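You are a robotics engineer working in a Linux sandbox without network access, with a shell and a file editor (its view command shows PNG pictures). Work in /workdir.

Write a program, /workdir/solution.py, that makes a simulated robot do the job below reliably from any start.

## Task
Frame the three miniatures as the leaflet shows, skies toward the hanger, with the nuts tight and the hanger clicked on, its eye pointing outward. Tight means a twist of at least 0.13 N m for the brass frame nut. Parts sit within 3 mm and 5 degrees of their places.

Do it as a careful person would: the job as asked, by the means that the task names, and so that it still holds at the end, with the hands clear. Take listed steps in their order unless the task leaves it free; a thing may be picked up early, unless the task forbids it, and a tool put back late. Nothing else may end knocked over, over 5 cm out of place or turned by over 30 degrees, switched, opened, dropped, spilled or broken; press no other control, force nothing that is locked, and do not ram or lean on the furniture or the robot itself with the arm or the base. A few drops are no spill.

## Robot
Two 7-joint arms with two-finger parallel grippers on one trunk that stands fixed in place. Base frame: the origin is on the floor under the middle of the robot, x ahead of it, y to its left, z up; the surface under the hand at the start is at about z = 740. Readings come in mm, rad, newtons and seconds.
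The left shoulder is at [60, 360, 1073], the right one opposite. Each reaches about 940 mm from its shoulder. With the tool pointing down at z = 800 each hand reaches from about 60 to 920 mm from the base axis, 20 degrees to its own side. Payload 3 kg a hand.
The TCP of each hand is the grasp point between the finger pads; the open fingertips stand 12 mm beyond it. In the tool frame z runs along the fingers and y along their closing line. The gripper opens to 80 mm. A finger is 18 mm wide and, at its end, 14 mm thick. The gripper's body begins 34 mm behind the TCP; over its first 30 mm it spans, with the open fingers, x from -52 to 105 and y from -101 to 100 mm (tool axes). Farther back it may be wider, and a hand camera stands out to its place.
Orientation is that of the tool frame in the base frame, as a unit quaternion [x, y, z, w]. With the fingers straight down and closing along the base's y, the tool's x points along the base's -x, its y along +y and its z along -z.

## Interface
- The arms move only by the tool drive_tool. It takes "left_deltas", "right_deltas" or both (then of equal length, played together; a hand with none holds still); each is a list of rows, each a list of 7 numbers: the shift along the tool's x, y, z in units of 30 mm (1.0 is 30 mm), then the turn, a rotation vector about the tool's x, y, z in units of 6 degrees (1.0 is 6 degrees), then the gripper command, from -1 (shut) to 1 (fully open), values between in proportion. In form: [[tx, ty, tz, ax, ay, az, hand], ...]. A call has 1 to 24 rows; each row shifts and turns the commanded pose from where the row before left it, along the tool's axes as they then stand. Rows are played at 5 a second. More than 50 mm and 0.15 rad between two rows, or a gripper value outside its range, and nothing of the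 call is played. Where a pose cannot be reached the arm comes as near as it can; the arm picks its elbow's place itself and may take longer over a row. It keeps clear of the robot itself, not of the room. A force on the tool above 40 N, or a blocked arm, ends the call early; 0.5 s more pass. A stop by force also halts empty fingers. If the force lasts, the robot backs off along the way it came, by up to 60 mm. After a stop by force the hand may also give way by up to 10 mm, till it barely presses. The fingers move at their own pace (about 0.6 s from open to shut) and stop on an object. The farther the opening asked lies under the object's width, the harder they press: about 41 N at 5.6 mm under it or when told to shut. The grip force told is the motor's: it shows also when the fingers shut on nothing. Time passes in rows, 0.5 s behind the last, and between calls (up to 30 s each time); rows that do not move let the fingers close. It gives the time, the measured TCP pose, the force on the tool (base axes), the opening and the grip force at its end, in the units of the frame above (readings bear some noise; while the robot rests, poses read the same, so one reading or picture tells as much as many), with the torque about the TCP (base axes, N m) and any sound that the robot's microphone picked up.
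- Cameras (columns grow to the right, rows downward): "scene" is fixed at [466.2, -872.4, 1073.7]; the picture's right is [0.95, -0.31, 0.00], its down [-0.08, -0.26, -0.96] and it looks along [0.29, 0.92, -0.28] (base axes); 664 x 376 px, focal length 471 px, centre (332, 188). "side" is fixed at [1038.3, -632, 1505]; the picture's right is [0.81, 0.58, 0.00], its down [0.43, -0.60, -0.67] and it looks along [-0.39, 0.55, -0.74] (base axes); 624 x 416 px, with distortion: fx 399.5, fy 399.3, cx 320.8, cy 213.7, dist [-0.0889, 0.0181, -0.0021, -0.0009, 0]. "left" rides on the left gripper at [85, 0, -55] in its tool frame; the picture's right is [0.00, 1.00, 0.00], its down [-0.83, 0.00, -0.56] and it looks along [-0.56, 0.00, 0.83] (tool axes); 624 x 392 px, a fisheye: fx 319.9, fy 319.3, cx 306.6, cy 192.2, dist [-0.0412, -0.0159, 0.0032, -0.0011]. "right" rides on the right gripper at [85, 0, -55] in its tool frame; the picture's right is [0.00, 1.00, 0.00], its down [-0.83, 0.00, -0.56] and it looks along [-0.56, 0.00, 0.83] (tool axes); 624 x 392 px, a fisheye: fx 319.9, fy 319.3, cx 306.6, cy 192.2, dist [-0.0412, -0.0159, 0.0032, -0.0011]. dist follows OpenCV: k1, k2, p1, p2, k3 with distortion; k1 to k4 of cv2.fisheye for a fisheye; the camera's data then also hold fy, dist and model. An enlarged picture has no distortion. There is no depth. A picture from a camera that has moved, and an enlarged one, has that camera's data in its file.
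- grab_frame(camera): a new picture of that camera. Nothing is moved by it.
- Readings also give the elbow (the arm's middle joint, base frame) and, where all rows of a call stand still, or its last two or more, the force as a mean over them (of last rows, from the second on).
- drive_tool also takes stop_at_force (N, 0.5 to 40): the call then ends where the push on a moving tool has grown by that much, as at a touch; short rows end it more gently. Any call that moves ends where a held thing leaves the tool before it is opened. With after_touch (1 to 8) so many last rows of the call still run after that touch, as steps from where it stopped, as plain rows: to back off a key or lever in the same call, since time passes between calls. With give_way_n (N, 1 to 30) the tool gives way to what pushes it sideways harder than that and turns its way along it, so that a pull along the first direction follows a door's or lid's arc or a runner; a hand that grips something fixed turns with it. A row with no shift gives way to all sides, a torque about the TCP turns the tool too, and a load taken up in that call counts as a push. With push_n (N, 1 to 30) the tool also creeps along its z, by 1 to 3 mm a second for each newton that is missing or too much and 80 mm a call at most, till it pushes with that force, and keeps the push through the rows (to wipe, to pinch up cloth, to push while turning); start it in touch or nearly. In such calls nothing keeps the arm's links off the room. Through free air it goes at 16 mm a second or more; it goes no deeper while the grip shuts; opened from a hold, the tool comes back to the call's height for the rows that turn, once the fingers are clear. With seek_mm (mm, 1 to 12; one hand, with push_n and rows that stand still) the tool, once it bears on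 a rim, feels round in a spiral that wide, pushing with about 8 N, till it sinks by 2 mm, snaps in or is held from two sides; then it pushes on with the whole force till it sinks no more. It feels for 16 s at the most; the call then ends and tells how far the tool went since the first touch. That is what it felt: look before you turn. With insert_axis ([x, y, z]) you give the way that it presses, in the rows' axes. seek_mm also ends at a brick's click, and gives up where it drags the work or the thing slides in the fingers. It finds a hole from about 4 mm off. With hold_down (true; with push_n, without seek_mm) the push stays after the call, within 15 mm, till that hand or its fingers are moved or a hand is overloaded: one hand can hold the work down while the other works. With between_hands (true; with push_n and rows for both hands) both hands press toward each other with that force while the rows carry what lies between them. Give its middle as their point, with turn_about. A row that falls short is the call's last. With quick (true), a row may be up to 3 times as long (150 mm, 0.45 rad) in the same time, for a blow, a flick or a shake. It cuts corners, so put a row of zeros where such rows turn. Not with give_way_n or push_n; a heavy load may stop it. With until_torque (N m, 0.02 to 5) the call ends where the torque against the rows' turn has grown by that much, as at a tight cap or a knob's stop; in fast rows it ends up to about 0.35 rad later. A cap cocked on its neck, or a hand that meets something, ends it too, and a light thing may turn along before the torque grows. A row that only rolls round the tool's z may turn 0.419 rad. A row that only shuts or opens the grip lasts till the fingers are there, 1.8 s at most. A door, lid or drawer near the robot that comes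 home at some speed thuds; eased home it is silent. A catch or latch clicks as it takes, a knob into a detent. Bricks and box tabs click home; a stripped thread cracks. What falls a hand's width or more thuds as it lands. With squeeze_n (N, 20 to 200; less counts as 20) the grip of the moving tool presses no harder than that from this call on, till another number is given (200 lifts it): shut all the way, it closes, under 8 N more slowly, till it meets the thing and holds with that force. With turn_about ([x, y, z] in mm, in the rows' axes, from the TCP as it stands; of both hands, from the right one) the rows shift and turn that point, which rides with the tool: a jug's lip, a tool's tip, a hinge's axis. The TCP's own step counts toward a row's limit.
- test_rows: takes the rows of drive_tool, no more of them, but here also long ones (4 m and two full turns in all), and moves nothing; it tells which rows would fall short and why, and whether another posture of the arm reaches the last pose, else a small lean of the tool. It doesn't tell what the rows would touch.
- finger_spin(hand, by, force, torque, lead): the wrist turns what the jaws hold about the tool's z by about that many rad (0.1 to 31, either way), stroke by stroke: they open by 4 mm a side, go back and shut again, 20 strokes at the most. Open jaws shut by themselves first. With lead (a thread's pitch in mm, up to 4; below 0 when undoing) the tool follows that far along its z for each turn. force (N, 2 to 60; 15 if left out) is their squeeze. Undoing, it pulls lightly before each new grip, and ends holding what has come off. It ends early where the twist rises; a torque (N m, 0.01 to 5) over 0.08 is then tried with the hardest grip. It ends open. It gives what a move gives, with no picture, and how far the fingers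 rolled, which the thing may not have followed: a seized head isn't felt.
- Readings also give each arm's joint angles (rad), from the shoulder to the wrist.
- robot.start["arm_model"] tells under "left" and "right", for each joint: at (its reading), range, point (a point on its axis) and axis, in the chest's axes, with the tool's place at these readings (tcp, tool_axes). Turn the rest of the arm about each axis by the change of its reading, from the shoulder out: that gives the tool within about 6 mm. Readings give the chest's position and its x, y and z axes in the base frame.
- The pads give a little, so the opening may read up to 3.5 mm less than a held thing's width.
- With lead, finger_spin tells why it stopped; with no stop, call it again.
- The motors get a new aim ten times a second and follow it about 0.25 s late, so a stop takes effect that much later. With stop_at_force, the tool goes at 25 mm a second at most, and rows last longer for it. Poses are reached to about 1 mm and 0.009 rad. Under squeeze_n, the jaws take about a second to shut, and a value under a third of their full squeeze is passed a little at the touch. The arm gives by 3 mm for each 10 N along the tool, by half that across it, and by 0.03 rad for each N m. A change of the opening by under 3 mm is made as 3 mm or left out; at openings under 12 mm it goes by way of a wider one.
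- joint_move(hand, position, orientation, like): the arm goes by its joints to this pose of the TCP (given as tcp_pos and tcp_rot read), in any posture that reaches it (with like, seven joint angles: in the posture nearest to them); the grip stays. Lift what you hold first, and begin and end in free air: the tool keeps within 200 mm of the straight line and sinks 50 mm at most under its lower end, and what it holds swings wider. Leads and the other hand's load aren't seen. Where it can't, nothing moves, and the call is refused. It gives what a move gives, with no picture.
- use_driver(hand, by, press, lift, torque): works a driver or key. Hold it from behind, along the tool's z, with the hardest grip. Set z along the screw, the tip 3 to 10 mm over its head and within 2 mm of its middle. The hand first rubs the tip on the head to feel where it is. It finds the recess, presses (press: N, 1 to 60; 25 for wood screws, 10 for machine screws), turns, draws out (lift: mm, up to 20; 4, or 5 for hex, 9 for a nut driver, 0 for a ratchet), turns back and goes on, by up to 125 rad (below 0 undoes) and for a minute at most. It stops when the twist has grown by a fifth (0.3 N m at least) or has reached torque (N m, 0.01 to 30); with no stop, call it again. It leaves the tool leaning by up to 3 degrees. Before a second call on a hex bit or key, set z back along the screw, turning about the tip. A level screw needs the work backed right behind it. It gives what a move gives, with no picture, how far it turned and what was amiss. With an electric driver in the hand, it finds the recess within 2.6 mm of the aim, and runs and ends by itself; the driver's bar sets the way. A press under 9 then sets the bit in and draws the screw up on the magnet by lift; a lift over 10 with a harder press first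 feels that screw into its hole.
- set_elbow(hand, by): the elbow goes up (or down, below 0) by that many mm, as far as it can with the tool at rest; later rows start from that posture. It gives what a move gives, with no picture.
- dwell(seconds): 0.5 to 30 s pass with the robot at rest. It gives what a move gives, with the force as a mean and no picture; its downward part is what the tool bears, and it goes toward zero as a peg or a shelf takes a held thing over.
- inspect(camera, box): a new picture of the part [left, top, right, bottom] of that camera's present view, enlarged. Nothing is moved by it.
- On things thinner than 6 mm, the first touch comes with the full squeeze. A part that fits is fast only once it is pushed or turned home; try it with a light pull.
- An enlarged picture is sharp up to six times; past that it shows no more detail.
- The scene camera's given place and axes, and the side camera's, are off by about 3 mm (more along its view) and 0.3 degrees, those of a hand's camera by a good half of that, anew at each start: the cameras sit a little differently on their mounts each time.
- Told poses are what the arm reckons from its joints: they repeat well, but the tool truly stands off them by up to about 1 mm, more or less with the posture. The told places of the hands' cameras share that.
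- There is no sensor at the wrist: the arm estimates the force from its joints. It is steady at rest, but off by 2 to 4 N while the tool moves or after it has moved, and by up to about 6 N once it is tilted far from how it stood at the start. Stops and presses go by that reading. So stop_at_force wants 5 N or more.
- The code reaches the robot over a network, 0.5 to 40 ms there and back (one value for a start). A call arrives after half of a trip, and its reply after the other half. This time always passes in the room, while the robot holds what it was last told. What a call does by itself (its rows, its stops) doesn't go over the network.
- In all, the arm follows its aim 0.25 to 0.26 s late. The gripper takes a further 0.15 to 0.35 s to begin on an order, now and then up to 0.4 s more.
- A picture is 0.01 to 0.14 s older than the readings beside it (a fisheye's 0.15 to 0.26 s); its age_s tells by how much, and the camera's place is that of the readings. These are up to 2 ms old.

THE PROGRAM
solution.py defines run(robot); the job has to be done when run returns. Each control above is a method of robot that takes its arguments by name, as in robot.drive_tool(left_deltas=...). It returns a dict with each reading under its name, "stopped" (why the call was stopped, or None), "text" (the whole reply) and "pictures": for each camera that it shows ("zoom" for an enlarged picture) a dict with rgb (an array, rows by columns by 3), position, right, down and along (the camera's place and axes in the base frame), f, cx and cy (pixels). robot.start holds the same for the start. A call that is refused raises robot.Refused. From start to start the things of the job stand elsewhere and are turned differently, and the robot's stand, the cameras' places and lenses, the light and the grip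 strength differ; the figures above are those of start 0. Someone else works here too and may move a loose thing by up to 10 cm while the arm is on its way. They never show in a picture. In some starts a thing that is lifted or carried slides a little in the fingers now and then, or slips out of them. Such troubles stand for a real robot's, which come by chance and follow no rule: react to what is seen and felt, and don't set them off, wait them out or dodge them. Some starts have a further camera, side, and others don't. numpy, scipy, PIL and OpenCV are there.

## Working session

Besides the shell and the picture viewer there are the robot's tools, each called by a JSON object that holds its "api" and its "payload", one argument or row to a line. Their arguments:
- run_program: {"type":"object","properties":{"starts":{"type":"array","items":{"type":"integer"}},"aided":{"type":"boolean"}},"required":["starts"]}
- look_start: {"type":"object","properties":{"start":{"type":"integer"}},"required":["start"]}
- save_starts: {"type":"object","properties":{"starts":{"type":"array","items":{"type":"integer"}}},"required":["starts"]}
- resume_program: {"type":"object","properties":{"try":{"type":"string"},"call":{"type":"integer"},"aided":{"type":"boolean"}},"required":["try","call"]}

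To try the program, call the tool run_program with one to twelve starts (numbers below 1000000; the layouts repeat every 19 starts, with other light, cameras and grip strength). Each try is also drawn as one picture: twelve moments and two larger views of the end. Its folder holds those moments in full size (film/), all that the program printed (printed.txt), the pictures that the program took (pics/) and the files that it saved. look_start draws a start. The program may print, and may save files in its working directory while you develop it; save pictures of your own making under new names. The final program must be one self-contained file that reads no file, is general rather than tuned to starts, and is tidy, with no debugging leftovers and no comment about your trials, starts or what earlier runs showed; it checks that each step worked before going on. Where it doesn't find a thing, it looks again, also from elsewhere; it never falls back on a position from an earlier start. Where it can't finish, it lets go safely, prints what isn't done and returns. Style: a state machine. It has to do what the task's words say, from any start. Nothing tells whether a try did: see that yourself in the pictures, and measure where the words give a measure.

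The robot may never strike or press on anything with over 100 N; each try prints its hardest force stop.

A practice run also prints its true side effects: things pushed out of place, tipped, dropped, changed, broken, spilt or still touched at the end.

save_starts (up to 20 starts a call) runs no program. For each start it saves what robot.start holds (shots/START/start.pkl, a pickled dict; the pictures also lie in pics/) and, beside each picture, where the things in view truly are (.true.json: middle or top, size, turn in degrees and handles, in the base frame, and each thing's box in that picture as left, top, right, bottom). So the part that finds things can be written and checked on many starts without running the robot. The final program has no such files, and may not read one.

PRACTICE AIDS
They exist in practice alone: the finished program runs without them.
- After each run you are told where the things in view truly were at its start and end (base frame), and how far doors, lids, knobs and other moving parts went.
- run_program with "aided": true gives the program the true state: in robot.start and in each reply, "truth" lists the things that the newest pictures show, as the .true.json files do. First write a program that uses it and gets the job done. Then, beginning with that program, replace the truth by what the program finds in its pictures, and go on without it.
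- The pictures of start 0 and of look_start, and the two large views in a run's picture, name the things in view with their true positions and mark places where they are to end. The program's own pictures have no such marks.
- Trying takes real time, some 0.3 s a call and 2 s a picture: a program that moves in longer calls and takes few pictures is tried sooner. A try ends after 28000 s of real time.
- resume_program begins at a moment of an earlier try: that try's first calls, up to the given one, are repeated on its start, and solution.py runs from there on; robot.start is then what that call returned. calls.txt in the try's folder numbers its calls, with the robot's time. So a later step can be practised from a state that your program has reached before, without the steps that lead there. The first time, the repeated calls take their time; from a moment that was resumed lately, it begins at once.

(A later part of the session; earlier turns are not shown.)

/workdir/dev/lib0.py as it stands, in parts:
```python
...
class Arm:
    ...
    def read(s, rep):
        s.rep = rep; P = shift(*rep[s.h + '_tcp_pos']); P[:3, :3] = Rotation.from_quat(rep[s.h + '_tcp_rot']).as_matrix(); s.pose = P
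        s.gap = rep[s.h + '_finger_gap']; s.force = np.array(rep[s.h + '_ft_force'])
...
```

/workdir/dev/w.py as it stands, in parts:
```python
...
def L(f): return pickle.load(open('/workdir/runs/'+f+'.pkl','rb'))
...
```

```bash
cd /workdir; cat src/c_fitting.py dev/shape0.py dev/lib0.py
```

```text
# ------------------------------------------------------------------ pictures

def fisheye_pixels(rays, lens):
    """Where rays, given in the camera's axes, fall in a fisheye picture."""
    sideways = np.hypot(rays[..., 0], rays[..., 1]) + 1e-9
    angle = np.arctan2(sideways, rays[..., 2])
    radius = angle * np.polyval([*lens["dist"][::-1], 1.0], np.minimum(angle, 1.2) ** 2)
    flat = rays[..., :2] * (radius / sideways)[..., None]
    return flat * (lens["f"], lens["fy"]) + (lens["cx"], lens["cy"])


def camera_pose(picture):
    pose = np.eye(4)
    pose[:3] = np.c_[picture["right"], picture["down"], picture["along"], picture["position"]]
    return pose


def sample(image, pixels):
    """The image's values at a two-dimensional array of pixel positions."""
    return cv2.remap(image, pixels.astype(np.float32), None, cv2.INTER_LINEAR,
                     borderMode=cv2.BORDER_REPLICATE)


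class View:
    """A picture with its camera, and the things known to stand in its way as (pose, boxes)."""

    def __init__(self, picture, pose, blockers=()):
        self.picture, self.pose, self.blockers = picture, pose, list(blockers)
        self.eye = pose[:3, 3]
        self.image = cv2.GaussianBlur(picture["rgb"].astype(np.float32), (0, 0), 0.8)
        self.size = np.array(self.image.shape[1::-1])
        self.slopes = [cv2.Sobel(self.image, -1, *order, scale=1 / 8) for order in ((1, 0), (0, 1))]

    def project(self, points):
        rays, lens = moved(inverse(self.pose), points), self.picture
        if lens.get("model") == "fisheye":
            return fisheye_pixels(rays, lens) - 0.5
        flat = rays[..., :2] / np.maximum(rays[..., 2:], 1e-3)
        return flat * lens["f"] + (lens["cx"] - 0.5, lens["cy"] - 0.5)

    def pixels_per_mm(self, point):
        return self.picture["f"] / np.linalg.norm(point - self.eye)

    def shows(self, points):
        pixels = self.project(points)
        seen = ((pixels > 3) & (pixels < self.size - 4)).all(axis=1)
        rays = points - self.eye
        seen &= rays @ self.pose[:3, 2] > 0.55 * np.linalg.norm(rays, axis=1)
        for pose, solids in self.blockers:
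            seen[seen] = ~hidden(points[seen], self.eye, pose, solids, 0.0)
        return seen


# ------------------------------------------------------------------ fitting edges

@dataclass
class Fit:
    pose: np.ndarray
    support: float      # the share of the visible edges that the picture bears out
    spread: np.ndarray  # how uncertain the shift (mm) and the turn (degrees) remain


def nudge(step):
    return shift(*step[:3]) @ turn(*step[3:])


def visible_edges(view, shape, pose):
    points = moved(pose, shape.points)
    return view.shows(points) & ~hidden(points, view.eye, pose, shape.solids, -0.02)


def edge_geometry(view, shape, pose, chosen):
    """Pixels and normals of edge points, and how the pixels move with a nudge of the pose."""
    points = shape.points[chosen]
    pixels = view.project(moved(pose, points))
    along = view.project(moved(pose, points + 0.1 * shape.tangents[chosen])) - pixels
    normals = along[:, ::-1] * (1, -1) / (np.linalg.norm(along, axis=1, keepdims=True) + 1e-9)
    motion = [(view.project(moved(pose @ nudge(step), points)) - pixels) * 100 for step in np.eye(6) / 100]
    return pixels, normals, np.stack(motion, axis=-1)


def edge_offsets(view, pixels, normals, reach):
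    """How far along each normal the likeliest edge lies, and how sure that edge is (0 to 1)."""
    steps = np.arange(-reach - 1, reach + 1.1, 0.5)
    line = pixels[:, None] + steps[:, None] * normals[:, None]
    slope = 0
    for aside in (-3, -1, 1, 3):
        at = line + aside * (normals[:, None, ::-1] * (1, -1))
        slope = slope + sum(sample(view.slopes[k], at) * normals[:, k, None, None] for k in (0, 1)) / 4
    strength = np.linalg.norm(slope, axis=2)
    before, peak, after = strength[:, :-2], strength[:, 1:-1], strength[:, 2:]
    merit = np.sqrt(peak) * np.exp(-0.5 * (steps[1:-1] / reach) ** 2) * ((peak >= before) & (peak > after))
    rows, best = np.arange(len(pixels)), merit.argmax(axis=1)
    before, peak, after = before[rows, best], peak[rows, best], after[rows, best]
    between = 0.25 * (after - before) / np.maximum(2 * peak - before - after, 1e-6)
    sure = np.clip((peak - 0.6) / 1.2, 0, 1) * (merit[rows, best] > 0)
    return steps[best + 1] + np.clip(between, -0.5, 0.5), sure


def search_pose(view, shape, pose, spans):
    """The pose, within the spans of a nudge, whose edges lie best on those of the picture."""
    chosen = np.flatnonzero(visible_edges(view, shape, pose))
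    if len(chosen) < 8:
        return pose
    pixels, normals, motion = edge_geometry(view, shape, pose, chosen[::1 + len(chosen) // 200])
    travel = np.sqrt((motion ** 2).sum(axis=1).mean(axis=0)) * spans
    pitch = 1.5
    while np.prod(2 * np.round(travel / pitch) + 1) > 8000:
        pitch *= 1.15
    counts = np.round(travel / pitch).astype(int)
    axes = [np.arange(-n, n + 1) * span / max(n, 1) for n, span in zip(counts, spans)]
    steps = np.stack(np.meshgrid(*axes, indexing="ij"), axis=-1).reshape(-1, 6)
    at = pixels + np.einsum("pkj,sj->spk", motion, steps)
    slope = sum(sample(cv2.GaussianBlur(view.slopes[k], (0, 0), pitch / 2), at) * normals[:, k, None]
                for k in (0, 1))
    strength = np.linalg.norm(slope, axis=2)
    score = (strength / (strength + 2.5)).mean(axis=1)
    remoteness = ((steps / np.maximum(spans, 1e-6)) ** 2).sum(axis=1)
    return pose @ nudge(steps[np.argmax(score - 0.01 * remoteness)])


def fit_pose(view, shape, pose, freedom, reach=5.0):
    """Pull the shape's edges onto those of the picture; freedom is how far each of the six
    coordinates of a nudge is expected to be off."""
    stiffness = np.diag(1 / np.maximum(freedom, 1e-3) ** 2)
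    step = np.zeros(6)
    for within in (reach, reach, 0.6 * reach, 2.0, 2.0):
        now = pose @ nudge(step)
        chosen = visible_edges(view, shape, now)
        if chosen.sum() < 8:
            return Fit(pose, 0.0, np.array(freedom, float))
        pixels, normals, motion = edge_geometry(view, shape, now, chosen)
        offsets, sure = edge_offsets(view, pixels, normals, within)
        effect = np.einsum("pk,pkj->pj", normals, motion)
        change = np.zeros(6)
        for tolerance in np.linspace(1.5 * within, 0.6 * within, 5):
            misses = offsets - effect @ change
            weights = sure * np.clip(1 - (misses / tolerance) ** 2, 0, 1) ** 2
            information = effect.T @ (effect * weights[:, None]) + stiffness
            change = np.linalg.solve(information, effect.T @ (weights * offsets) - stiffness @ step)
        step = step + change
    support = np.mean(sure * (np.abs(offsets - effect @ change) < 0.9))
    return Fit(pose @ nudge(step), float(support), np.sqrt(np.diag(np.linalg.inv(information))))


class Shape:
    def __init__(self, solids, edges, spacing=3.0, counts=None):
        self.solids = solids
        points, tangents, ids = [], [], []
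        self.counts=[]
        for i,(a, b) in enumerate(edges):
            a, b = np.array(a, float), np.array(b, float)
            length = np.linalg.norm(b - a)
            count = counts[i] if counts else max(1, int(length / spacing))
            self.counts.append(count)
            for share in (np.arange(count) + 1) / (count + 1):
                points.append(a + share * (b - a)); tangents.append((b - a) / length); ids.append(i)
        self.points, self.tangents, self.ids = np.array(points), np.array(tangents), np.array(ids)
import pickle
SHOULDER = {'left': np.array([60., 360, 1073]), 'right': np.array([60., -360, 1073])}
def fish(ab, c):
    r = np.hypot(ab[..., 0], ab[..., 1]) + 1e-9; th = np.arctan(r); k = c['dist']
    s = th * (1 + k[0] * th**2 + k[1] * th**4 + k[2] * th**6 + k[3] * th**8) / r
    return ab * s[..., None] * [c['f'], c['fy']] + [c['cx'], c['cy']]
class Arm:
    def __init__(s, robot, h):
        s.r, s.h = robot, h; s.rep = robot.start; s.read(robot.start); s.aim = s.pose.copy(); s.g = 80.
        c = s.lens = robot.start['pictures'][h]
        C = np.eye(4); C[:3] = np.c_[c['right'], c['down'], c['along'], c['position']]
        s.mount = inverse(s.pose) @ C
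    def read(s, rep):
        s.rep = rep; P = shift(*rep[s.h + '_tcp_pos']); P[:3, :3] = Rotation.from_quat(rep[s.h + '_tcp_rot']).as_matrix(); s.pose = P
        s.gap = rep[s.h + '_finger_gap']; s.force = np.array(rep[s.h + '_ft_force'])
    def uyaw(s, P):
        d = P[:2, 3] - SHOULDER[s.h][:2]; mid = np.degrees(np.arctan2(d[1], d[0])) + (-45 if s.h == 'left' else 45)
        return mid + wrapped(yaw_of(P) - mid)
    def play(s, poses, **kw):
        for i in range(0, len(poses), 24):
            rows = []
            for P in poses[i:i + 24]:
                D = inverse(s.aim) @ P; s.aim = P
                rows.append([*map(float, D[:3, 3] / 30), *map(float, rotation_vector(D) / 6), s.g / 40 - 1])
            s.read(s.r.drive_tool(**{s.h + '_deltas': rows}, **kw))
            if s.rep['stopped'] or np.linalg.norm(s.pose[:3, 3] - s.aim[:3, 3]) > 4:
                s.aim = s.pose.copy(); return False
        return True
    def go(s, *goals, step=45., rest=0, **kw):
        poses = []; A = s.aim
        for G in goals:
            a, b = s.uyaw(A), s.uyaw(G); ra, rb = turn(z=-a) @ shift(*-A[:3, 3]) @ A, turn(z=-b) @ shift(*-G[:3, 3]) @ G
            rv = rotation_vector(inverse(ra) @ rb); d = G[:3, 3] - A[:3, 3]
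            n = int(np.ceil(max(1e-6, np.linalg.norm(d) / step, np.hypot(b - a, np.linalg.norm(rv)) / 8)))
            poses += [lying(*(A[:3, 3] + d * t), a + (b - a) * t) @ ra @ turn(*rv * t) for t in np.arange(1, n + 1) / n]; A = G
        ok = s.play(poses + [A] * rest, **kw)
        if not ok and 'stop_at_force' not in kw: print('SHORT', s.h, A[:3, 3], s.extra())
        return ok
    def extra(s):
        return ' | '.join(l for l in s.rep['text'].split('\n') if not l.startswith(('left_', 'right_', 'chest', 'time:', 'left joints', 'right joints')))
    def grip(s, g, n=1, **kw):
        s.g = g; return s.play([s.aim] * n, **kw)
    def save(s, name, pic, rep):
        d = dict(pic); d.update(tool=s.pose, gap=s.gap, truth=rep.get('truth'), mount=s.mount, hand=s.h)
        if name: pickle.dump(d, open(name + '.pkl', 'wb'))
        return d
    def shot(s, name):
        rep = s.r.grab_frame(camera=s.h); return s.save(name, rep['pictures'][s.h], rep)
    def zoom(s, name, pts):
        q = moved(inverse(s.pose @ s.mount), pts); ab = np.clip(q[:, :2] / np.maximum(q[:, 2:], 10), -1.2, 1.2)
        lo, hi = ab.min(0), ab.max(0)
        uv = fish(np.array([[lo[0], lo[1]], [hi[0], lo[1]], [lo[0], hi[1]], [hi[0], hi[1]]]), s.lens)
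        b = [max(uv[0, 0], uv[2, 0], 0), max(uv[0, 1], uv[1, 1], 0), min(uv[1, 0], uv[3, 0], 624), min(uv[2, 1], uv[3, 1], 392)]
        rep = s.r.inspect(camera=s.h, box=[int(round(v)) for v in b]); return s.save(name, rep['pictures']['zoom'], rep)
    def st(s, tag=''):
        print(tag, 't', s.rep['time'], np.round(s.pose[:3, 3], 1), 'yaw %.1f' % yaw_of(s.pose), 'F', s.force, 'T', s.rep[s.h + '_torque'], 'gap', s.gap, s.rep[s.h + '_gripper_force'], s.extra())
```

```bash
cd /workdir; cat dev/w.py dev/e6.py dev/mk6.sh dev/mo.py; cat runs/007_start15/printed.txt | cut -c1-220 | head -120
```

```text
import sys,pickle,glob,time; sys.path.insert(0,'/workdir/dev')
for f in ('src/a_geometry.py','dev/shape0.py','src/c_fitting.py'): exec(open('/workdir/'+f).read())
from mo import montage
np.set_printoptions(precision=2,suppress=True,linewidth=170)
def L(f): return pickle.load(open('/workdir/runs/'+f+'.pkl','rb'))
S10=[0,1,2,4,7,8,11,12,15,17]
def draw(view,shape,pose,im=None,col=None):
    if im is None: im=view.picture['rgb'][...,::-1].copy()
    ch=visible_edges(view,shape,pose)
    if ch.sum()==0: return im
    px,n,_=edge_geometry(view,shape,pose,ch); o,s=edge_offsets(view,px,n,2.0)
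    for p,oo,ss in zip(px,o,s): cv2.circle(im,tuple(np.round(p*16).astype(int)),16,col or ((0,255,0) if abs(oo)<0.9 and ss>0.5 else (0,0,255)),-1,cv2.LINE_AA,4)
    return im
def bundle(make,par,free,obs,iters=4,prior=1.0,reach=3.0,spacing=3.0):
    """obs: list of [view,pose,freedom]; refines par (dict) for keys in free"""
    p0=dict(par)
    for it in range(iters):
        sh=Shape(*make(par),spacing=spacing); A=np.eye(len(free))/prior**2; b=-A@np.array([par[k]-p0[k] for k in free]); sup=[]
        D=[Shape(*make({**par,k:par[k]+0.01}),counts=sh.counts).points for k in free]
        for o in obs:
            v,pose,fr=o[:3]; f=fit_pose(v,sh,pose,fr,reach); sup.append(f.support)
            if len(o)>3: o[3]=f
            else: o.append(f)
            ch=visible_edges(v,sh,f.pose); px,n,m=edge_geometry(v,sh,f.pose,ch); off,s=edge_offsets(v,px,n,reach)
            Jp=np.einsum('pk,pkj->pj',n,m); Jg=np.stack([((v.project(moved(f.pose,d[ch]))-px)*n).sum(1)*100 for d in D],1)
            w=s*np.clip(1-(off/(reach*1.2 if it<iters-2 else reach*.7))**2,0,1)**2
            H=Jp.T@(Jp*w[:,None])+np.diag(1/np.maximum(fr,1e-3)**2); C=Jp.T@(Jg*w[:,None])
            A+=Jg.T@(Jg*w[:,None])-C.T@np.linalg.solve(H,C); b+=Jg.T@(w*off)
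        d=np.linalg.solve(A,b)
        for k,x in zip(free,d): par[k]+=float(x)
    print({k:round(par[k],2) for k in free}); print('support',np.mean(sup).round(2),np.min(sup).round(2))
    return Shape(*make(par),spacing=spacing)
def fingers(gap,m=1.5):
    out=[box((-45,22+m),200,(-100,-33+m))]
    for s in (-1,1):
        for (y0,y1),z,x in (((0,14.5),(-10,12),9),((9,22),(-14,-4),10),((14,29),(-40,-12),11)):
            ys=sorted([s*(gap/2+y0-m),s*(gap/2+y1+m)]); out.append(box(2*(x+m),tuple(ys),(z[0]-m,z[1]+m)))
    return out
FE=[((8.24,1.5,10.64),(8.24,12.5,10.64)),((8.77,9.51,7),(8.77,9.51,-5)),((8.81,14.39,6),(8.81,14.46,-5)),((8,8.1,-5.26),(-8,8.1,-5.26)),((-8.41,1,-5.07),(-8.41,7.5,-5.07)),((9.08,16.72,-7),(9.78,21.98,-16)),((-9.2,9.06,-7),(-10.01,14.28,-16))]
def fshape(gap): return Shape([],[tuple((x,s*(gap/2+y),z) for x,y,z in seg) for seg in FE for s in (-1,1)],spacing=.7)
def calib(p):
    v=View(p,p['mount']); sh=fshape(p['gap']-.1)
    P=search_pose(v,sh,np.eye(4),[6,6,6,0,0,0]); P=search_pose(v,sh,P,[1,1,1,0,0,0]); f=fit_pose(v,sh,P,[2,2,2,.2,.2,.2],4)
    return inverse(p['mount'])@inverse(f.pose)@p['mount'],f
def cview(p,corr,extra=()): return View(p,camera_pose(p)@corr,[(p['tool'],fingers(p['gap'],1.0)),*extra])
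np.set_printoptions(precision=2,suppress=True,linewidth=170)
def flat(H): return Shape([box(80,56,(0,H))],rectangle(80,56,H)+rectangle(80,56,0),2)
def spacer():
    L_,W,H,l,w=40,28,4,32,21
    return Shape([box((l,L_),2*W,(0,H)),box((-L_,-l),2*W,(0,H)),box(2*L_,(w,W),(0,H)),box(2*L_,(-W,-w),(0,H))],sum([rectangle(a,b,z) for a,b in((80,56),(64,42)) for z in (0,H)],[]),2)
def bar():
    p=dict(L=132,W=26,H=16.6,l=70.6,z1=6.6,z2=11.5,kl=56,kw=18)
    s=[box(p['kl'],p['kw'],(0,p['z1'])),box(p['L'],p['W'],(p['z1'],p['z2'])),box(p['l'],p['W'],(p['z1'],p['H']))]
    e=rectangle(p['L'],p['W'],p['z1'])+rectangle(p['l'],p['W'],p['H'])
    for g in (-1,1): e+=outline([(g*p['l']/2,p['W']/2),(g*p['L']/2,p['W']/2),(g*p['L']/2,-p['W']/2),(g*p['l']/2,-p['W']/2)],p['z2'])
    return Shape(s,e,2)
def rail():
    e=rectangle(274,30,10)+circle(76,0,10,7.6,12)+circle(-76,0,10,7.6,12)
    e+=[((x-22,g*15,0),(x+22,g*15,0)) for x in (-76,0,76) for g in (-1,1)]
    return Shape([box(274,30,(0,10))],e,2)
def frame():
    T=20.4; a,c,w,e=40.75,28.6,28.75,123.35
    half=[(c,-e)]
    for m in (-76,0,76): half+=[(c,m-w),(a,m-w),(a,m+w),(c,m+w)]
    half+=[(c,e)]
    edges=outline(half+[(-x,-y) for x,y in half],T)+rectangle(132,274,T)+rectangle(132,274,0)
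    edges+=outline([(66,-16),(96,-16),(96,16),(66,16)],8.2)[:3]
    return Shape([box(132,274,(0,T)),box((66,96),32,(0,8.2))],edges)
SH=dict(miniature=flat(5),spacer=spacer(),pane=flat(3),bar=bar(),rail=rail()); FR=frame()
def look(a,name,pts,extra=()):
    return cview(a.zoom(name,pts),a.corr,extra)
def loc(v,sh,P,spans,free):
    P=search_pose(v,sh,P,spans); P=search_pose(v,sh,P,np.array(spans)/4); return fit_pose(v,sh,P,free,3)
def side(robot,name,P,rad):
    c=robot.start['pictures']['scene']; q=moved(inverse(camera_pose(c)),P); u=q[:2]/q[2]*c['f']+[c['cx'],c['cy']]; r=rad/q[2]*c['f']
    p=robot.inspect(camera='scene',box=[int(v) for v in (u[0]-r*1.7,u[1]-r,u[0]+r*1.7,u[1]+r)])['pictures']['zoom']
    cv2.imwrite(name+'.png',p['rgb'][...,::-1]); pickle.dump(p,open(name+'.pkl','wb'))
def settle(a,G,tol=.25):
    bias=np.zeros(3)
    for i in range(6):
        A=shift(*bias)@G
        a.go(*( [shift(0,0,6)@A] if i==0 else [shift(0,3,5)@A]*2),shift(0,0,2)@A,A,rest=2)
        e=a.pose[:3,3]-G[:3,3]
        if np.hypot(*e[:2])<tol: break
        bias[:2]-=e[:2]*.8
    print('  settle',i,e,round(wrapped(yaw_of(a.pose)-yaw_of(G)),2))
def run(robot):
    Lf, Rt = Arm(robot, 'left'), Arm(robot, 'right')
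    T = robot.start['truth']
    fr = [t for t in T if t['name'] == 'frame back'][0]
    F = lying(*fr['centre'][:2], 742, fr['yaw'] + 90) @ shift(-15)
    for a,sg in ((Lf,1),(Rt,-1)):
        a.go(tool_pose(450,sg*520,1000)); a.corr,f=calib(a.zoom('fin'+a.h,moved(a.pose, corners(box(20, 120, (-25, 14)))))); print(f.pose[:3,3],f.support)
    Rt.go(tool_pose(600,-400,800),tool_pose(600,-400,760),rest=2); Rt.st('pre'); Rt.go(tool_pose(600,-400,745),step=1,stop_at_force=6); Rt.st('touch'); Rt.go(tool_pose(600,-400,800),tool_pose(450,-520,1000))
    jobs=[]
    for nm,y in (('blue noon miniature',0),('pink dawn miniature',76),('orange dusk miniature',-76)): jobs.append((Lf,[t for t in T if t['name']==nm][0],shift(0,y,8.2),11.8,56))
    for nm,z,tz in (('cream spacer',13.2,9.5),('clear pane',17.2,8.5)):
        for t,y in zip([t for t in T if t['name']==nm],(76,0,-76)): jobs.append((Lf,t,shift(0,y,z),tz,56))
    for t,y in zip([t for t in T if t['name'].endswith('bar')],(114,38,-38,-114)): jobs.append((Rt,t,shift(0,y,13.8),19.5,26))
    for t,x in zip([t for t in T if t['name'].endswith('rail')],(51,-51)): jobs.append((Rt,t,lying(x,0,20.4,90),13.5,30))
    placed=[]
    for k,(a,t,seat,tz,w) in enumerate(jobs):
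        nm=t['name'].split()[-1]; sh=SH[nm]; print('==',k,nm)
        yaw=wrapped(t['yaw']+90,180)+(90 if nm=='rail' else 0)
        P=lying(*t['centre'][:2],t['foot_top_z'][0],yaw); G=tool_pose(0,0,tz)
        a.g=80.; a.go(shift(z=110)@P@G,shift(z=110 if nm=='rail' else 55)@P@G,rest=2)
        v=look(a,f'{k}a',moved(P,corners(np.array([sh.points.min(0)-15,sh.points.max(0)+15]))))
        tt=min([x for x in v.picture['truth'] if x['name']==t['name']],key=lambda x:np.hypot(*np.subtract(x['centre'],t['centre'])[:2]))
        if tt['centre']!=t['centre']:
            print('MOVED',t,tt); t=tt; P=lying(*t['centre'][:2],t['foot_top_z'][0],wrapped(t['yaw']+90,180)+(90 if nm=='rail' else 0)); a.go(shift(z=80)@P@G,rest=2); v=look(a,f'{k}a',moved(P,corners(np.array([sh.points.min(0)-15,sh.points.max(0)+15]))))
        f=loc(v,sh,P,[3,3,2,0,0,1.5],[3,3,2,.2,.2,2]); print(' part',(inverse(P)@f.pose)[:3,3],f.support); P=levelled(f.pose)
        a.g=w+7; a.go(shift(z=20)@P@G,rest=3); a.go(P@G,step=5,rest=1,stop_at_force=8); a.st(' down')
        a.grip(0,2,squeeze_n=30); a.st(' shut'); H=inverse(a.pose)@P; H[1,3]=0
        a.go(shift(z=8)@a.aim,shift(z=50)@a.aim,step=20); a.st(' lift')
        a.go(shift(z=45)@F@seat@G,step=35,rest=2); a.st(' over')
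        v=look(a,f'{k}b',np.r_[moved(a.pose@H,corners(box(100,70,(0,5)))),moved(F@seat,corners(box(150,150,(0,5))))])
        h=loc(v,sh,a.pose@H,[2,1,2,0,2,1],[2,1,2,1,2,1]); D=inverse(a.pose@H)@h.pose; print(' held',D[:3,3],rotation_vector(D),round(h.support,2),h.spread)
        v.blockers+=[(h.pose,[s+[[-1],[1]] for s in sh.solids])]+[(F@s,[b+[[-.5],[.5]] for b in q.solids]) for s,q in placed]
        f=loc(v,FR,F,[3,3,2,0,0,1],[3,3,2,.3,.3,1]); D=inverse(F)@f.pose; print(' frame',D[:3,3],rotation_vector(D),round(f.support,2),f.spread)
        H=inverse(a.pose)@h.pose; goal=f.pose@seat@inverse(H)
        up={'miniature':15,'spacer':10,'pane':6,'bar':9.5,'rail':25}[nm]
        settle(a,shift(z=up)@goal); a.st(' hover')
        v=look(a,f'{k}c',np.r_[moved(a.pose@H,corners(box(100,70,(0,5)))),moved(F@seat,corners(box(140,140,(0,5))))])
        a.go(shift(z=-up-2)@a.aim,step=1.5,stop_at_force=6); a.st(' lowered'); print('  above goal',a.pose[:3,3]-goal[:3,3])
        if k in (0,9,13): side(robot,f'side{k}',a.pose[:3,3],40)
        if a.pose[2,3]-goal[2,3]>1.8:
            a.play([a.aim]*2,push_n=6,seek_mm=3); a.aim=a.pose.copy(); a.st(' seek'); print('  above goal',a.pose[:3,3]-goal[:3,3])
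        a.grip(w+6,2); a.st(' open'); a.go(shift(z=5)@a.aim,shift(z=15)@a.aim,shift(z=70)@a.aim,rest=2)
        v=look(a,f'{k}d',moved(F@seat,corners(box(150,150,(0,5)))))
        if nm in('bar','rail'): placed.append((seat,sh))
        if k==8: a.go(shift(z=50)@a.aim,tool_pose(450,520,1000))
    a=Rt; a.g=80.
    for nm,(x,y) in (('nut',(581,-303)),('hanger',(655,-230))):
        for yaw in (0,90,180):
            a.go(tool_pose(x,y,850,yaw),tool_pose(x,y,810,yaw),rest=2); look(a,f'{nm}{yaw}',corners(box(70,70,10))+[x,y,745])
        side(robot,'side'+nm,np.array([x,y,745]),35)
    for nm,p in (('stud',(-51,-76,40)),('peg',(81,0,20))):
        x,y,z=moved(F,p)
        for yaw in (0,90,180):
            a.go(tool_pose(x,y,860,yaw),tool_pose(x,y,z+55,yaw),rest=2); look(a,f'{nm}{yaw}',corners(box(50,50,20))+[x,y,z])
        side(robot,'side'+nm,np.array([x,y,z]),25)
cd /workdir; (cat src/a_geometry.py dev/shape0.py src/c_fitting.py dev/lib0.py; sed -n '/^def fingers/,$p' dev/w.py; cat "$@") > solution.py
import sys,cv2,numpy as np
def montage(files,cols=3,size=624,out='/workdir/dev/v.png',label=True):
    ims=[]
    for f in files:
        im=cv2.imread(f) if isinstance(f,str) else f
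        s=size/im.shape[1]; im=cv2.resize(im,None,fx=s,fy=s,interpolation=cv2.INTER_AREA)
        if label and isinstance(f,str): cv2.putText(im,f.split('/')[-1][:-4],(5,16),0,0.5,(0,255,255),1)
        ims.append(im)
    rows=[]
    for i in range(0,len(ims),cols):
        r=ims[i:i+cols]; H=max(a.shape[0] for a in r)
        R=np.zeros((H,size*cols,3),np.uint8)
        for j,a in enumerate(r): R[:a.shape[0],j*size:j*size+a.shape[1]]=a[:,:size]
        rows.append(R)
    cv2.imwrite(out,np.vstack(rows))
if __name__=='__main__':
    montage(sys.argv[3:],int(sys.argv[1]),int(sys.argv[2]))
[-1.24 -1.36 -0.51] 0.9657916861223733
[ 0.09  1.16 -1.7 ] 0.9716981132075472
pre t 7.8 [ 599.  -400.1  759.3] yaw -0.0 F [-0.1 -1.2 -0.2] T [0.06, 0.09, -0.06] gap 80.0 0.1 
touch t 10.7 [ 599.4 -400.1  752.1] yaw -0.0 F [ 0.1 -1.7 -0.8] T [0.14, -0.01, 0.12] gap 80.0 0.0 stopped in row 12 (right hand): the force on the tool changed by as much as was asked; the commanded pose now lies on the
== 0 miniature
 part [ 0.11  0.06 -0.93] 0.975609756097561
 down t 20.2 [614.7 222.5 763.6] yaw -0.0 F [-0.4  1.7  0.1] T [-0.17, 0.01, -0.02] gap 63.2 0.1 
 shut t 22.4 [614.7 222.5 763.6] yaw -0.0 F [-0.4  1.7  0.1] T [-0.16, 0.01, 0.0] gap 55.0 24.2 
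 lift t 23.7 [614.9 222.  813. ] yaw -0.0 F [-1.4  0.2 -0.2] T [0.0, -0.2, -0.14] gap 55.0 24.5 
 over t 26.0 [674.8   0.2 808. ] yaw -0.0 F [0.  1.3 0.4] T [-0.18, 0.07, -0.23] gap 55.0 24.5 
 held [-0.17 -0.02 -0.06] [-0.12 -0.04  0.07] 0.93 [0.09 0.04 0.07 0.16 0.07 0.08]
 frame [ 0.09 -0.23  1.25] [-0.07 -0.01 -0.16] 0.97 [0.05 0.08 0.08 0.05 0.07 0.03]
  settle 0 [-0.15  0.11  1.05] 0.05
 hover t 28.0 [674.7  -0.1 780.1] yaw -0.0 F [-0.5  0.6  0.9] T [-0.16, -0.13, -0.09] gap 55.0 24.9 
 lowered t 31.0 [674.9   0.1 764.1] yaw -0.0 F [1.4 0.3 1.8] T [-0.09, 0.05, 0.04] gap 55.0 24.4 
  above goal [0.05 0.31 0.05]
 open t 32.4 [675.    0.1 764.1] yaw -0.0 F [0.5 1.  2.5] T [-0.03, 0.06, 0.03] gap 62.0 0.2 
== 1 miniature
 part [-0.27 -0.35 -0.9 ] 0.9939024390243902
 down t 40.5 [614.4 309.8 763.9] yaw -0.0 F [-1.2  0.   0.7] T [0.09, 0.08, -0.27] gap 63.2 0.0 
 shut t 42.5 [614.3 309.8 763.8] yaw -0.0 F [-1.1  0.   0.7] T [0.08, 0.09, -0.25] gap 55.0 24.6 
 lift t 43.9 [614.4 309.5 814.3] yaw -0.0 F [-1.3  0.4 -0.2] T [0.04, -0.41, -0.08] gap 55.0 24.9 
 over t 46.2 [674.2  75.9 808.7] yaw -0.0 F [ 0.7  1.  -0.1] T [0.06, 0.17, 0.0] gap 55.0 24.3 
 held [ 0.3   0.1  -0.13] [-0.13 -0.03 -0.02] 0.96 [0.09 0.04 0.07 0.16 0.07 0.08]
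 frame [-0.66  0.13  0.79] [-0.15  0.1  -0.14] 0.96 [0.07 0.07 0.11 0.09 0.09 0.04]
  settle 1 [ 0.05 -0.1   1.87] -0.02
 hover t 49.7 [673.9  76.  780.5] yaw -0.0 F [-0.6  1.1  1. ] T [-0.09, -0.08, -0.15] gap 55.0 24.9 
 lowered t 52.7 [674.2  76.1 764.4] yaw -0.1 F [ 2.  -0.7  2.3] T [-0.02, 0.06, -0.36] gap 55.0 24.6 
  above goal [0.35 0.   0.77]
 open t 53.9 [674.2  76.3 764.4] yaw -0.1 F [1.6 1.5 5. ] T [-0.01, -0.01, -0.34] gap 62.0 0.6 
== 2 miniature
 part [-0.21 -0.09 -1.12] 0.9695121951219512
 down t 62.0 [616.1 390.7 764. ] yaw -1.3 F [-0.6  0.2  1.3] T [-0.05, -0.03, -0.15] gap 63.2 0.0 
 shut t 63.8 [616.1 390.7 764. ] yaw -1.3 F [-0.6  0.1  1.3] T [-0.04, -0.04, -0.16] gap 55.0 24.5 
 lift t 65.1 [615.6 391.  813.7] yaw -1.3 F [-1.1  1.3 -0.7] T [-0.06, 0.09, -0.14] gap 55.0 24.8 
 over t 68.8 [674.9 -76.1 808.9] yaw 0.1 F [-0.9  2.7  0.1] T [-0.2, -0.29, -0.17] gap 55.0 24.5 
 held [1.94 0.21 0.61] [-0.07  2.35 -0.07] 0.76 [0.11 0.05 0.09 0.17 0.08 0.1 ]
 frame [0.11 0.49 0.4 ] [ 0.14  0.16 -0.16] 0.94 [0.07 0.07 0.09 0.09 0.08 0.04]
  settle 5 [-0.51 -0.18  1.3 ] 0.21
 hover t 79.5 [671.3 -75.9 779.1] yaw 0.1 F [-0.4  0.6  1.3] T [-0.03, -0.07, -0.15] gap 55.0 24.8 
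 lowered t 81.0 [671.7 -76.1 776.9] yaw 0.1 F [-0.6  1.2  1.3] T [-0.18, -0.05, -0.23] gap 55.0 24.1 stopped in row 5 (left hand): the force on the tool changed by as much as was asked; the commanded pose now lies on the
  above goal [-0.11 -0.38 14.1 ]
 seek t 84.3 [673.6 -75.9 764.6] yaw -0.5 F [0.4 0.7 2.2] T [-0.17, 0.09, -0.29] gap 55.0 24.4 the left tool went since the first touch: [1.7, 0.3, -11.9] | stopped in row 2 (left hand): it sank and bears again, or is he
  above goal [ 1.79 -0.18  1.8 ]
 open t 85.4 [673.7 -75.7 764.6] yaw -0.5 F [0.9 1.1 0.9] T [-0.18, 0.03, -0.32] gap 62.0 0.1 
== 3 spacer
 part [-0.26 -0.05 -0.99] 0.8676056338028169
 down t 94.3 [503.1 398.3 760.3] yaw -0.1 F [-1.3  0.3  0.5] T [0.05, -0.05, -0.02] gap 63.2 0.0 
 shut t 96.3 [503.1 398.3 760.3] yaw -0.1 F [-1.4  0.3  0.5] T [0.06, -0.06, -0.03] gap 55.4 24.8 
 lift t 97.6 [502.9 398.4 810. ] yaw -0.2 F [-0.4  1.6  1.1] T [-0.07, -0.12, -0.29] gap 55.4 24.7 
 over t 100.8 [674.9  76.1 809.2] yaw -0.2 F [-1.2  0.5  0.9] T [0.0, -0.09, -0.24] gap 55.4 25.1 
 held [-0.96  0.24  0.69] [-0.14  0.36 -0.14] 0.74 [0.09 0.03 0.07 0.14 0.07 0.07]
 frame [-0.69  0.26  1.17] [-0.08  0.07 -0.26] 0.83 [0.06 0.06 0.09 0.07 0.07 0.04]
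  settle 2 [-0.04  0.07 -0.38] -0.15
 hover t 106.4 [675.9  76.1 774.5] yaw -0.2 F [0.3 1.1 2.2] T [-0.21, -0.03, 0.0] gap 55.4 24.4 
 lowered t 108.3 [676.1  76.  769.2] yaw -0.1 F [-0.6  2.4  2.3] T [-0.32, -0.14, -0.03] gap 55.4 24.3 stopped in row 7 (left hand): the force on the tool changed by as much as was asked; the commanded pose now lies on t
  above goal [ 0.16 -0.03  4.32]
 seek t 125.2 [675.8  78.1 768.8] yaw -0.5 F [-0.8  1.1  7.5] T [-0.55, 0.0, -0.32] gap 55.4 24.4 the left tool went since the first touch: [-0.2, 2.3, -0.2]
  above goal [-0.14  2.07  3.92]
 open t 127.0 [675.7  78.1 769. ] yaw -0.5 F [0.6 1.8 1.8] T [-0.35, 0.02, -0.16] gap 62.4 0.0 
== 4 spacer
SHORT left [504.  301.  816.5] 
 part [-0.73 -0.47 -0.77] 0.7746478873239436
 down t 134.6 [503.9 300.  760.2] yaw 1.1 F [-0.9  0.4  2.9] T [0.05, -0.08, -0.2] gap 63.2 0.1 
 shut t 136.7 [503.9 300.  760.3] yaw 1.1 F [-0.9  0.5  3.1] T [0.06, -0.1, -0.19] gap 55.4 24.7 
 lift t 138.0 [503.4 300.3 810.6] yaw 1.0 F [-0.1  2.6  0.1] T [-0.29, -0.15, -0.08] gap 55.4 24.5 
 over t 140.9 [675.4  -0.3 808.7] yaw 0.3 F [0.1 1.7 0.7] T [-0.17, -0.13, -0.1] gap 55.4 23.9 
 held [-0.74  0.22  0.16] [-0.27  0.29 -0.17] 0.73 [0.09 0.03 0.07 0.14 0.07 0.07]
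 frame [-1.73  2.64  0.57] [-0.09  0.04 -1.45] 0.96 [0.05 0.07 0.07 0.04 0.06 0.03]
  settle 5 [-0.17 -0.71 -0.48] 0.23
 hover t 151.3 [674.4   1.7 774.2] yaw -1.0 F [-0.4  0.9  1.3] T [0.06, 0.25, -0.31] gap 55.4 24.3 
 lowered t 153.3 [674.3   1.6 769.4] yaw -1.0 F [-0.6  1.6  1.9] T [-0.01, 0.16, -0.12] gap 55.4 24.4 stopped in row 7 (left hand): the force on the tool changed by as much as was asked; the commanded pose now lies on th
  above goal [-0.27 -0.81  4.72]
 seek t 170.4 [668.5   5.4 769.3] yaw -3.7 F [ 1.  -0.9  4.6] T [-0.13, -0.02, 0.04] gap 55.4 24.3 the left tool went since the first touch: [-5.9, 3.6, -0.1]
  above goal [-6.07  2.99  4.62]
 open t 171.5 [668.6   7.2 767.2] yaw -4.2 F [-0.5  0.9  1.8] T [0.08, -0.23, -0.1] gap 62.4 0.0 
== 5 spacer
 part [-0.33 -0.27 -0.81] 0.9098591549295775
 down t 179.2 [500.9 222.1 759.4] yaw 0.3 F [-0.3  1.6  0.8] T [-0.05, -0.21, -0.1] gap 63.2 0.0 
 shut t 181.0 [500.9 222.1 759.4] yaw 0.3 F [-0.3  1.6  0.9] T [-0.03, -0.23, -0.1] gap 55.4 24.2 
 lift t 182.3 [501.2 221.8 808.9] yaw 0.3 F [0.6 1.7 0.7] T [-0.28, 0.17, -0.12] gap 55.4 24.0 
 over t 185.2 [675.5 -74.5 807.9] yaw 0.3 F [-0.2  0.8  1.3] T [-0.06, -0.15, -0.24] gap 55.4 24.6 
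 held [-0.46  0.02  0.23] [-0.14  0.13  0.08] 0.75 [0.09 0.03 0.07 0.14 0.07 0.07]
 frame [-2.51  3.37 -2.57] [ 0.12 -0.67 -2.18] 0.47 [0.13 0.08 0.16 0.09 0.09 0.08]
SHORT left [666.39 -75.89 770.42] 
  settle 5 [-0.42 -2.6  -0.62] 0.38
 hover t 195.8 [667.6 -75.2 769.8] yaw -1.4 F [-0.4  1.7  3.9] T [-0.06, 0.11, -0.18] gap 55.4 23.8 
 lowered t 197.1 [667.7 -75.5 769.4] yaw -1.5 F [0.  2.6 2.9] T [-0.08, 0.06, -0.2] gap 55.4 24.2 stopped in row 4 (left hand): the force on the tool changed by as much as was asked; the commanded pose now lies on the ro
  above goal [-0.32 -2.9   8.98]
 seek t 214.2 [666.8 -72.  769.1] yaw 1.1 F [-4.2 -2.1  8.4] T [-0.15, 0.09, -0.1] gap 55.4 24.0 the left tool went since the first touch: [-0.9, 3.5, -0.3]
  above goal [-1.22  0.6   8.68]
 open t 215.8 [666.9 -71.9 769.4] yaw 1.3 F [-0.8  0.8  2.3] T [0.07, -0.12, -0.11] gap 62.0 0.1 
SHORT left [666.8 -72.  839.1] 
== 6 pane
 part [-0.12 -0.25 -1.44] 0.774390243902439
 down t 224.8 [726.4 398.  760.8] yaw 0.1 F [0.2 1.6 1.8] T [-0.22, 0.15, -0.09] gap 63.2 0.1 
 shut t 226.3 [726.4 398.2 760.9] yaw -0.2 F [0.7 2.4 1.6] T [-0.31, 0.27, -0.13] gap 55.0 27.1 
 lift t 227.6 [726.5 397.5 810.5] yaw -0.2 F [0.4 1.2 0.4] T [-0.14, 0.12, -0.22] gap 55.0 26.8 
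 over t 230.6 [674.6  75.8 813.9] yaw -0.2 F [-0.6  0.9  1.6] T [0.07, 0.02, -0.07] gap 55.0 27.5 
 held [-0.16 -0.01  0.4 ] [ 0.04 -0.21  0.06] 0.8 [0.09 0.05 0.07 0.17 0.07 0.08]
 frame [-3.9   3.55 -1.42] [-0.03  0.7  -0.76] 0.48 [0.1  0.08 0.15 0.1  0.12 0.06]
  settle 0 [0.14 0.19 1.52] 0.17
 hover t 232.7 [672.3  79.7 775.2] yaw -0.7 F [ 0.8  1.4 -0.2] T [0.03, 0.11, -0.12] gap 55.0 26.6 
 lowered t 233.8 [672.6  79.5 774. ] yaw -0.7 F [1.2 2.1 1.4] T [-0.08, 0.08, -0.1] gap 55.0 27.8 stopped in row 3 (left hand): the force on the tool changed by as much as was asked; the commanded pose now lies on the ro
  above goal [ 0.44 -0.01  6.32]
 seek t 250.9 [670.4  81.1 772.6] yaw -1.4 F [-0.2  0.4  7.3] T [-0.04, 0.08, -0.02] gap 55.0 27.0 the left tool went since the first touch: [-2.3, 1.7, -0.9]
  above goal [-1.76  1.59  4.92]
 open t 252.9 [670.5  81.1 772.9] yaw -1.3 F [1.4 1.5 2.1] T [-0.15, 0.09, -0.04] gap 62.0 0.2 
== 7 pane
 part [ 0.3  -0.29 -1.2 ] 0.8048780487804879
 down t 261.0 [725.3 306.2 756.4] yaw 2.7 F [0.7 2.  2.5] T [-0.08, 0.18, -0.08] gap 63.2 0.1 
 shut t 262.9 [725.2 306.1 756.4] yaw 2.7 F [0.8 1.7 1.1] T [-0.02, 0.18, -0.06] gap 55.0 24.3 
 lift t 264.2 [725.3 305.9 806.3] yaw 2.7 F [0.9 1.6 1.8] T [-0.2, 0.25, -0.08] gap 55.0 24.0 
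 over t 266.9 [675.    0.9 809.3] yaw 0.2 F [0.5 2.5 0.9] T [-0.17, -0.04, -0.17] gap 55.0 24.4 
 held [0.45 0.23 0.08] [-0.15  0.09  0.09] 0.91 [0.09 0.05 0.07 0.16 0.07 0.09]
 frame [-0.13  1.79 -1.82] [ 0.36 -0.04 -0.65] 0.37 [0.09 0.18 0.14 0.07 0.11 0.05]
SHORT left [671.45  -0.59 768.9 ] 
SHORT left [671.25  -1.21 768.9 ] 
SHORT left [670.97  -1.58 768.9 ] 
  settle 5 [ 0.55 -0.13  2.5 ] 0.19
```

```bash
cd /workdir; ls runs/007_start15 | tr '\n' ' '; cat > dev/t.py <<'E'
exec(open('/workdir/dev/w.py').read())
for s in (15,34,53,72):
    print('start',s)
    for k in range(15):
        p=L(f'007_start{s}/{k}d')
        T=p['truth']; tcp=p['tool'][:3,3]
        fr=[t for t in T if t['name']=='frame back']
        nm=['miniature']*3+['spacer']*3+['pane']*3+['bar']*4+['rail']*2
        c=[t for t in T if t['name'].endswith(nm[k])]
        t=min(c,key=lambda t:np.hypot(*(np.array(t['centre'][:2])-tcp[:2]))) if c else None
        print(k,nm[k],t and (t['centre'],t['foot_top_z'],t['yaw']),'frame',fr and (fr[0]['centre'],fr[0]['yaw'],fr[0]['foot_top_z']))
E
python3 dev/t.py
```

```text
0a.pkl 0b.pkl 0c.pkl 0d.pkl 10a.pkl 10b.pkl 10c.pkl 10d.pkl 11a.pkl 11b.pkl 11c.pkl 11d.pkl 12a.pkl 12b.pkl 12c.pkl 12d.pkl 13a.pkl 13b.pkl 13c.pkl 13d.pkl 14a.pkl 14b.pkl 14c.pkl 14d.pkl 1a.pkl 1b.pkl 1c.pkl 1d.pkl 2a.pkl 2b.pkl 2c.pkl 2d.pkl 3a.pkl 3b.pkl 3c.pkl 3d.pkl 4a.pkl 4b.pkl 4c.pkl 4d.pkl 5a.pkl 5b.pkl 5c.pkl 5d.pkl 6a.pkl 6b.pkl 6c.pkl 6d.pkl 7a.pkl 7b.pkl 7c.pkl 7d.pkl 8a.pkl 8b.pkl 8c.pkl 8d.pkl 9a.pkl 9b.pkl 9c.pkl 9d.pkl calls.txt film film.png finleft.pkl finright.pkl hanger0.pkl hanger180.pkl hanger90.pkl nut0.pkl nut180.pkl nut90.pkl peg0.pkl peg180.pkl peg90.pkl pics printed.txt side0.pkl side0.png side13.pkl side13.png side9.pkl side9.png sidehanger.pkl sidehanger.png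 sidenut.pkl sidenut.png sidepeg.pkl sidepeg.png sidestud.pkl sidestud.png solution.py stud0.pkl stud180.pkl stud90.pkl start 15
0 miniature ([675.0, 0.0, 754.0], [752.0, 757.0], -90.0) frame ([690.0, 0.0, 763.0], -90.0, [742.0, 784.0])
1 miniature ([675.0, 76.0, 754.0], [752.0, 757.0], -90.0) frame ([690.0, 0.0, 763.0], -90.0, [742.0, 784.0])
2 miniature ([675.0, -76.0, 754.0], [752.0, 757.0], -91.0) frame ([690.0, 0.0, 763.0], -90.0, [742.0, 784.0])
3 spacer ([676.0, 78.0, 759.0], [757.0, 761.0], -90.0) frame ([689.0, 2.0, 763.0], -91.0, [742.0, 784.0])
4 spacer ([668.0, 6.0, 759.0], [757.0, 761.0], -93.0) frame ([684.0, 5.0, 763.0], -93.0, [742.0, 784.0])
5 spacer ([670.0, -72.0, 763.0], [757.0, 769.0], -88.0) frame ([683.0, 2.0, 763.0], -92.0, [742.0, 784.0])
6 pane ([671.0, 81.0, 764.0], [761.0, 767.0], -91.0) frame ([688.0, 5.0, 763.0], -93.0, [742.0, 784.0])
7 pane ([674.0, -4.0, 765.0], [764.0, 767.0], -93.0) frame ([686.0, 1.0, 763.0], -93.0, [742.0, 784.0])
8 pane ([672.0, -74.0, 764.0], [761.0, 767.0], -92.0) frame ([686.0, 1.0, 763.0], -93.0, [742.0, 784.0])
9 bar ([676.0, 117.0, 766.0], [756.0, 776.0], -93.0) frame ([686.0, 1.0, 763.0], -93.0, [742.0, 784.0])
10 bar ([666.0, 39.0, 766.0], [756.0, 776.0], -92.0) frame ([680.0, 0.0, 763.0], -92.0, [742.0, 784.0])
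11 bar ([671.0, -39.0, 770.0], [756.0, 785.0], -94.0) frame ([680.0, 0.0, 763.0], -92.0, [742.0, 784.0])
12 bar ([678.0, -113.0, 771.0], [756.0, 786.0], -91.0) frame ([680.0, -1.0, 763.0], -92.0, [742.0, 784.0])
13 rail ([560.0, 41.0, 745.0], [740.0, 750.0], 93.0) frame ([681.0, 0.0, 763.0], -92.0, [742.0, 784.0])
14 rail ([627.0, -3.0, 783.0], [767.0, 799.0], 92.0) frame ([680.0, 0.0, 763.0], -92.0, [742.0, 784.0])
start 34
0 miniature ([675.0, 0.0, 754.0], [752.0, 757.0], -90.0) frame ([690.0, 0.0, 763.0], -90.0, [742.0, 784.0])
1 miniature ([675.0, 76.0, 754.0], [752.0, 757.0], -90.0) frame ([690.0, 0.0, 763.0], -90.0, [742.0, 784.0])
2 miniature ([675.0, -76.0, 754.0], [752.0, 757.0], -91.0) frame ([690.0, 0.0, 763.0], -90.0, [742.0, 784.0])
3 spacer ([670.0, 88.0, 759.0], [757.0, 761.0], -90.0) frame ([685.0, 11.0, 763.0], -90.0, [742.0, 784.0])
4 spacer ([674.0, 5.0, 766.0], [764.0, 768.0], -91.0) frame ([685.0, 11.0, 763.0], -90.0, [742.0, 784.0])
5 spacer ([686.0, -63.0, 766.0], [764.0, 768.0], -93.0) frame ([693.0, 21.0, 763.0], -89.0, [742.0, 784.0])
6 pane ([677.0, 80.0, 764.0], [761.0, 768.0], -90.0) frame ([693.0, 21.0, 763.0], -89.0, [742.0, 784.0])
7 pane ([677.0, 2.0, 768.0], [762.0, 773.0], -90.0) frame ([693.0, 21.0, 763.0], -89.0, [742.0, 784.0])
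8 pane ([683.0, -69.0, 767.0], [761.0, 773.0], -92.0) frame ([696.0, 20.0, 763.0], -88.0, [742.0, 784.0])
9 bar ([680.0, 114.0, 772.0], [762.0, 782.0], -91.0) frame ([697.0, 19.0, 763.0], -88.0, [742.0, 784.0])
10 bar ([677.0, 40.0, 767.0], [756.0, 778.0], -87.0) frame ([696.0, 20.0, 763.0], -88.0, [742.0, 784.0])
11 bar ([678.0, -40.0, 776.0], [767.0, 785.0], -89.0) frame ([696.0, 21.0, 763.0], -89.0, [742.0, 784.0])
12 bar ([677.0, -114.0, 772.0], [764.0, 781.0], -90.0) frame ([696.0, 21.0, 763.0], -89.0, [742.0, 784.0])
13 rail ([725.0, 2.0, 789.0], [781.0, 796.0], -90.0) frame ([696.0, 21.0, 763.0], -89.0, [742.0, 784.0])
14 rail ([566.0, 8.0, 746.0], [740.0, 753.0], 93.0) frame ([696.0, 21.0, 763.0], -89.0, [742.0, 784.0])
start 53
0 miniature ([675.0, 0.0, 754.0], [752.0, 757.0], -90.0) frame ([690.0, -1.0, 763.0], -90.0, [742.0, 784.0])
1 miniature ([675.0, 76.0, 754.0], [752.0, 757.0], -90.0) frame ([690.0, -1.0, 763.0], -90.0, [742.0, 784.0])
2 miniature ([676.0, -77.0, 754.0], [752.0, 757.0], -90.0) frame ([690.0, -1.0, 763.0], -90.0, [742.0, 784.0])
3 spacer ([672.0, 77.0, 759.0], [757.0, 761.0], -92.0) frame ([685.0, 1.0, 763.0], -92.0, [742.0, 784.0])
4 spacer ([669.0, 2.0, 759.0], [757.0, 761.0], -91.0) frame ([683.0, 1.0, 763.0], -92.0, [742.0, 784.0])
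5 spacer ([665.0, -76.0, 762.0], [757.0, 768.0], -92.0) frame ([681.0, 0.0, 763.0], -92.0, [742.0, 784.0])
6 pane ([667.0, 75.0, 762.0], [761.0, 764.0], -91.0) frame ([680.0, -1.0, 763.0], -92.0, [742.0, 784.0])
7 pane ([672.0, -4.0, 764.0], [761.0, 768.0], -89.0) frame ([675.0, -5.0, 763.0], -91.0, [742.0, 784.0])
8 pane ([676.0, -80.0, 774.0], [761.0, 788.0], -90.0) frame ([678.0, -6.0, 763.0], -90.0, [742.0, 784.0])
9 bar ([670.0, 120.0, 772.0], [764.0, 781.0], -91.0) frame ([678.0, -6.0, 763.0], -90.0, [742.0, 784.0])
10 bar ([676.0, 39.0, 772.0], [763.0, 782.0], -91.0) frame ([678.0, -6.0, 763.0], -90.0, [742.0, 784.0])
11 bar ([675.0, -30.0, 774.0], [762.0, 786.0], -90.0) frame ([678.0, -6.0, 763.0], -90.0, [742.0, 784.0])
12 bar ([674.0, -112.0, 771.0], [758.0, 785.0], -90.0) frame ([678.0, -6.0, 763.0], -90.0, [742.0, 784.0])
13 rail ([726.0, 2.0, 786.0], [775.0, 796.0], -90.0) frame ([678.0, -6.0, 763.0], -90.0, [742.0, 784.0])
14 rail ([624.0, 2.0, 786.0], [774.0, 797.0], 91.0) frame ([678.0, -6.0, 763.0], -90.0, [742.0, 784.0])
start 72
0 miniature ([675.0, -1.0, 754.0], [752.0, 757.0], -90.0) frame ([690.0, 0.0, 763.0], -90.0, [742.0, 784.0])
1 miniature ([677.0, 85.0, 754.0], [752.0, 757.0], -91.0) frame ([691.0, 9.0, 763.0], -91.0, [742.0, 784.0])
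2 miniature ([672.0, -70.0, 754.0], [752.0, 757.0], -91.0) frame ([689.0, 5.0, 763.0], -91.0, [742.0, 784.0])
3 spacer ([679.0, 83.0, 759.0], [757.0, 761.0], -92.0) frame ([690.0, 7.0, 763.0], -92.0, [742.0, 784.0])
4 spacer ([676.0, 1.0, 763.0], [757.0, 768.0], -91.0) frame ([691.0, 7.0, 763.0], -92.0, [742.0, 784.0])
5 spacer ([675.0, -69.0, 759.0], [757.0, 761.0], -93.0) frame ([692.0, 6.0, 763.0], -92.0, [742.0, 784.0])
6 pane ([680.0, 78.0, 765.0], [764.0, 767.0], -90.0) frame ([693.0, 12.0, 763.0], -93.0, [742.0, 784.0])
7 pane ([678.0, 10.0, 764.0], [761.0, 767.0], -93.0) frame ([693.0, 12.0, 763.0], -93.0, [742.0, 784.0])
8 pane ([677.0, -65.0, 764.0], [761.0, 767.0], -94.0) frame ([695.0, 12.0, 763.0], -92.0, [742.0, 784.0])
9 bar ([675.0, 117.0, 772.0], [763.0, 782.0], -90.0) frame ([695.0, 14.0, 763.0], -92.0, [742.0, 784.0])
10 bar ([676.0, 35.0, 772.0], [763.0, 780.0], -89.0) frame ([694.0, 15.0, 763.0], -92.0, [742.0, 784.0])
11 bar ([675.0, -33.0, 772.0], [763.0, 780.0], -93.0) frame ([694.0, 16.0, 763.0], -92.0, [742.0, 784.0])
12 bar ([674.0, -109.0, 772.0], [764.0, 781.0], -94.0) frame ([694.0, 16.0, 763.0], -92.0, [742.0, 784.0])
13 rail ([723.0, 5.0, 787.0], [773.0, 802.0], -91.0) frame ([694.0, 16.0, 763.0], -92.0, [742.0, 784.0])
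14 rail ([583.0, 1.0, 747.0], [740.0, 754.0], 89.0) frame ([694.0, 16.0, 763.0], -92.0, [742.0, 784.0])
```

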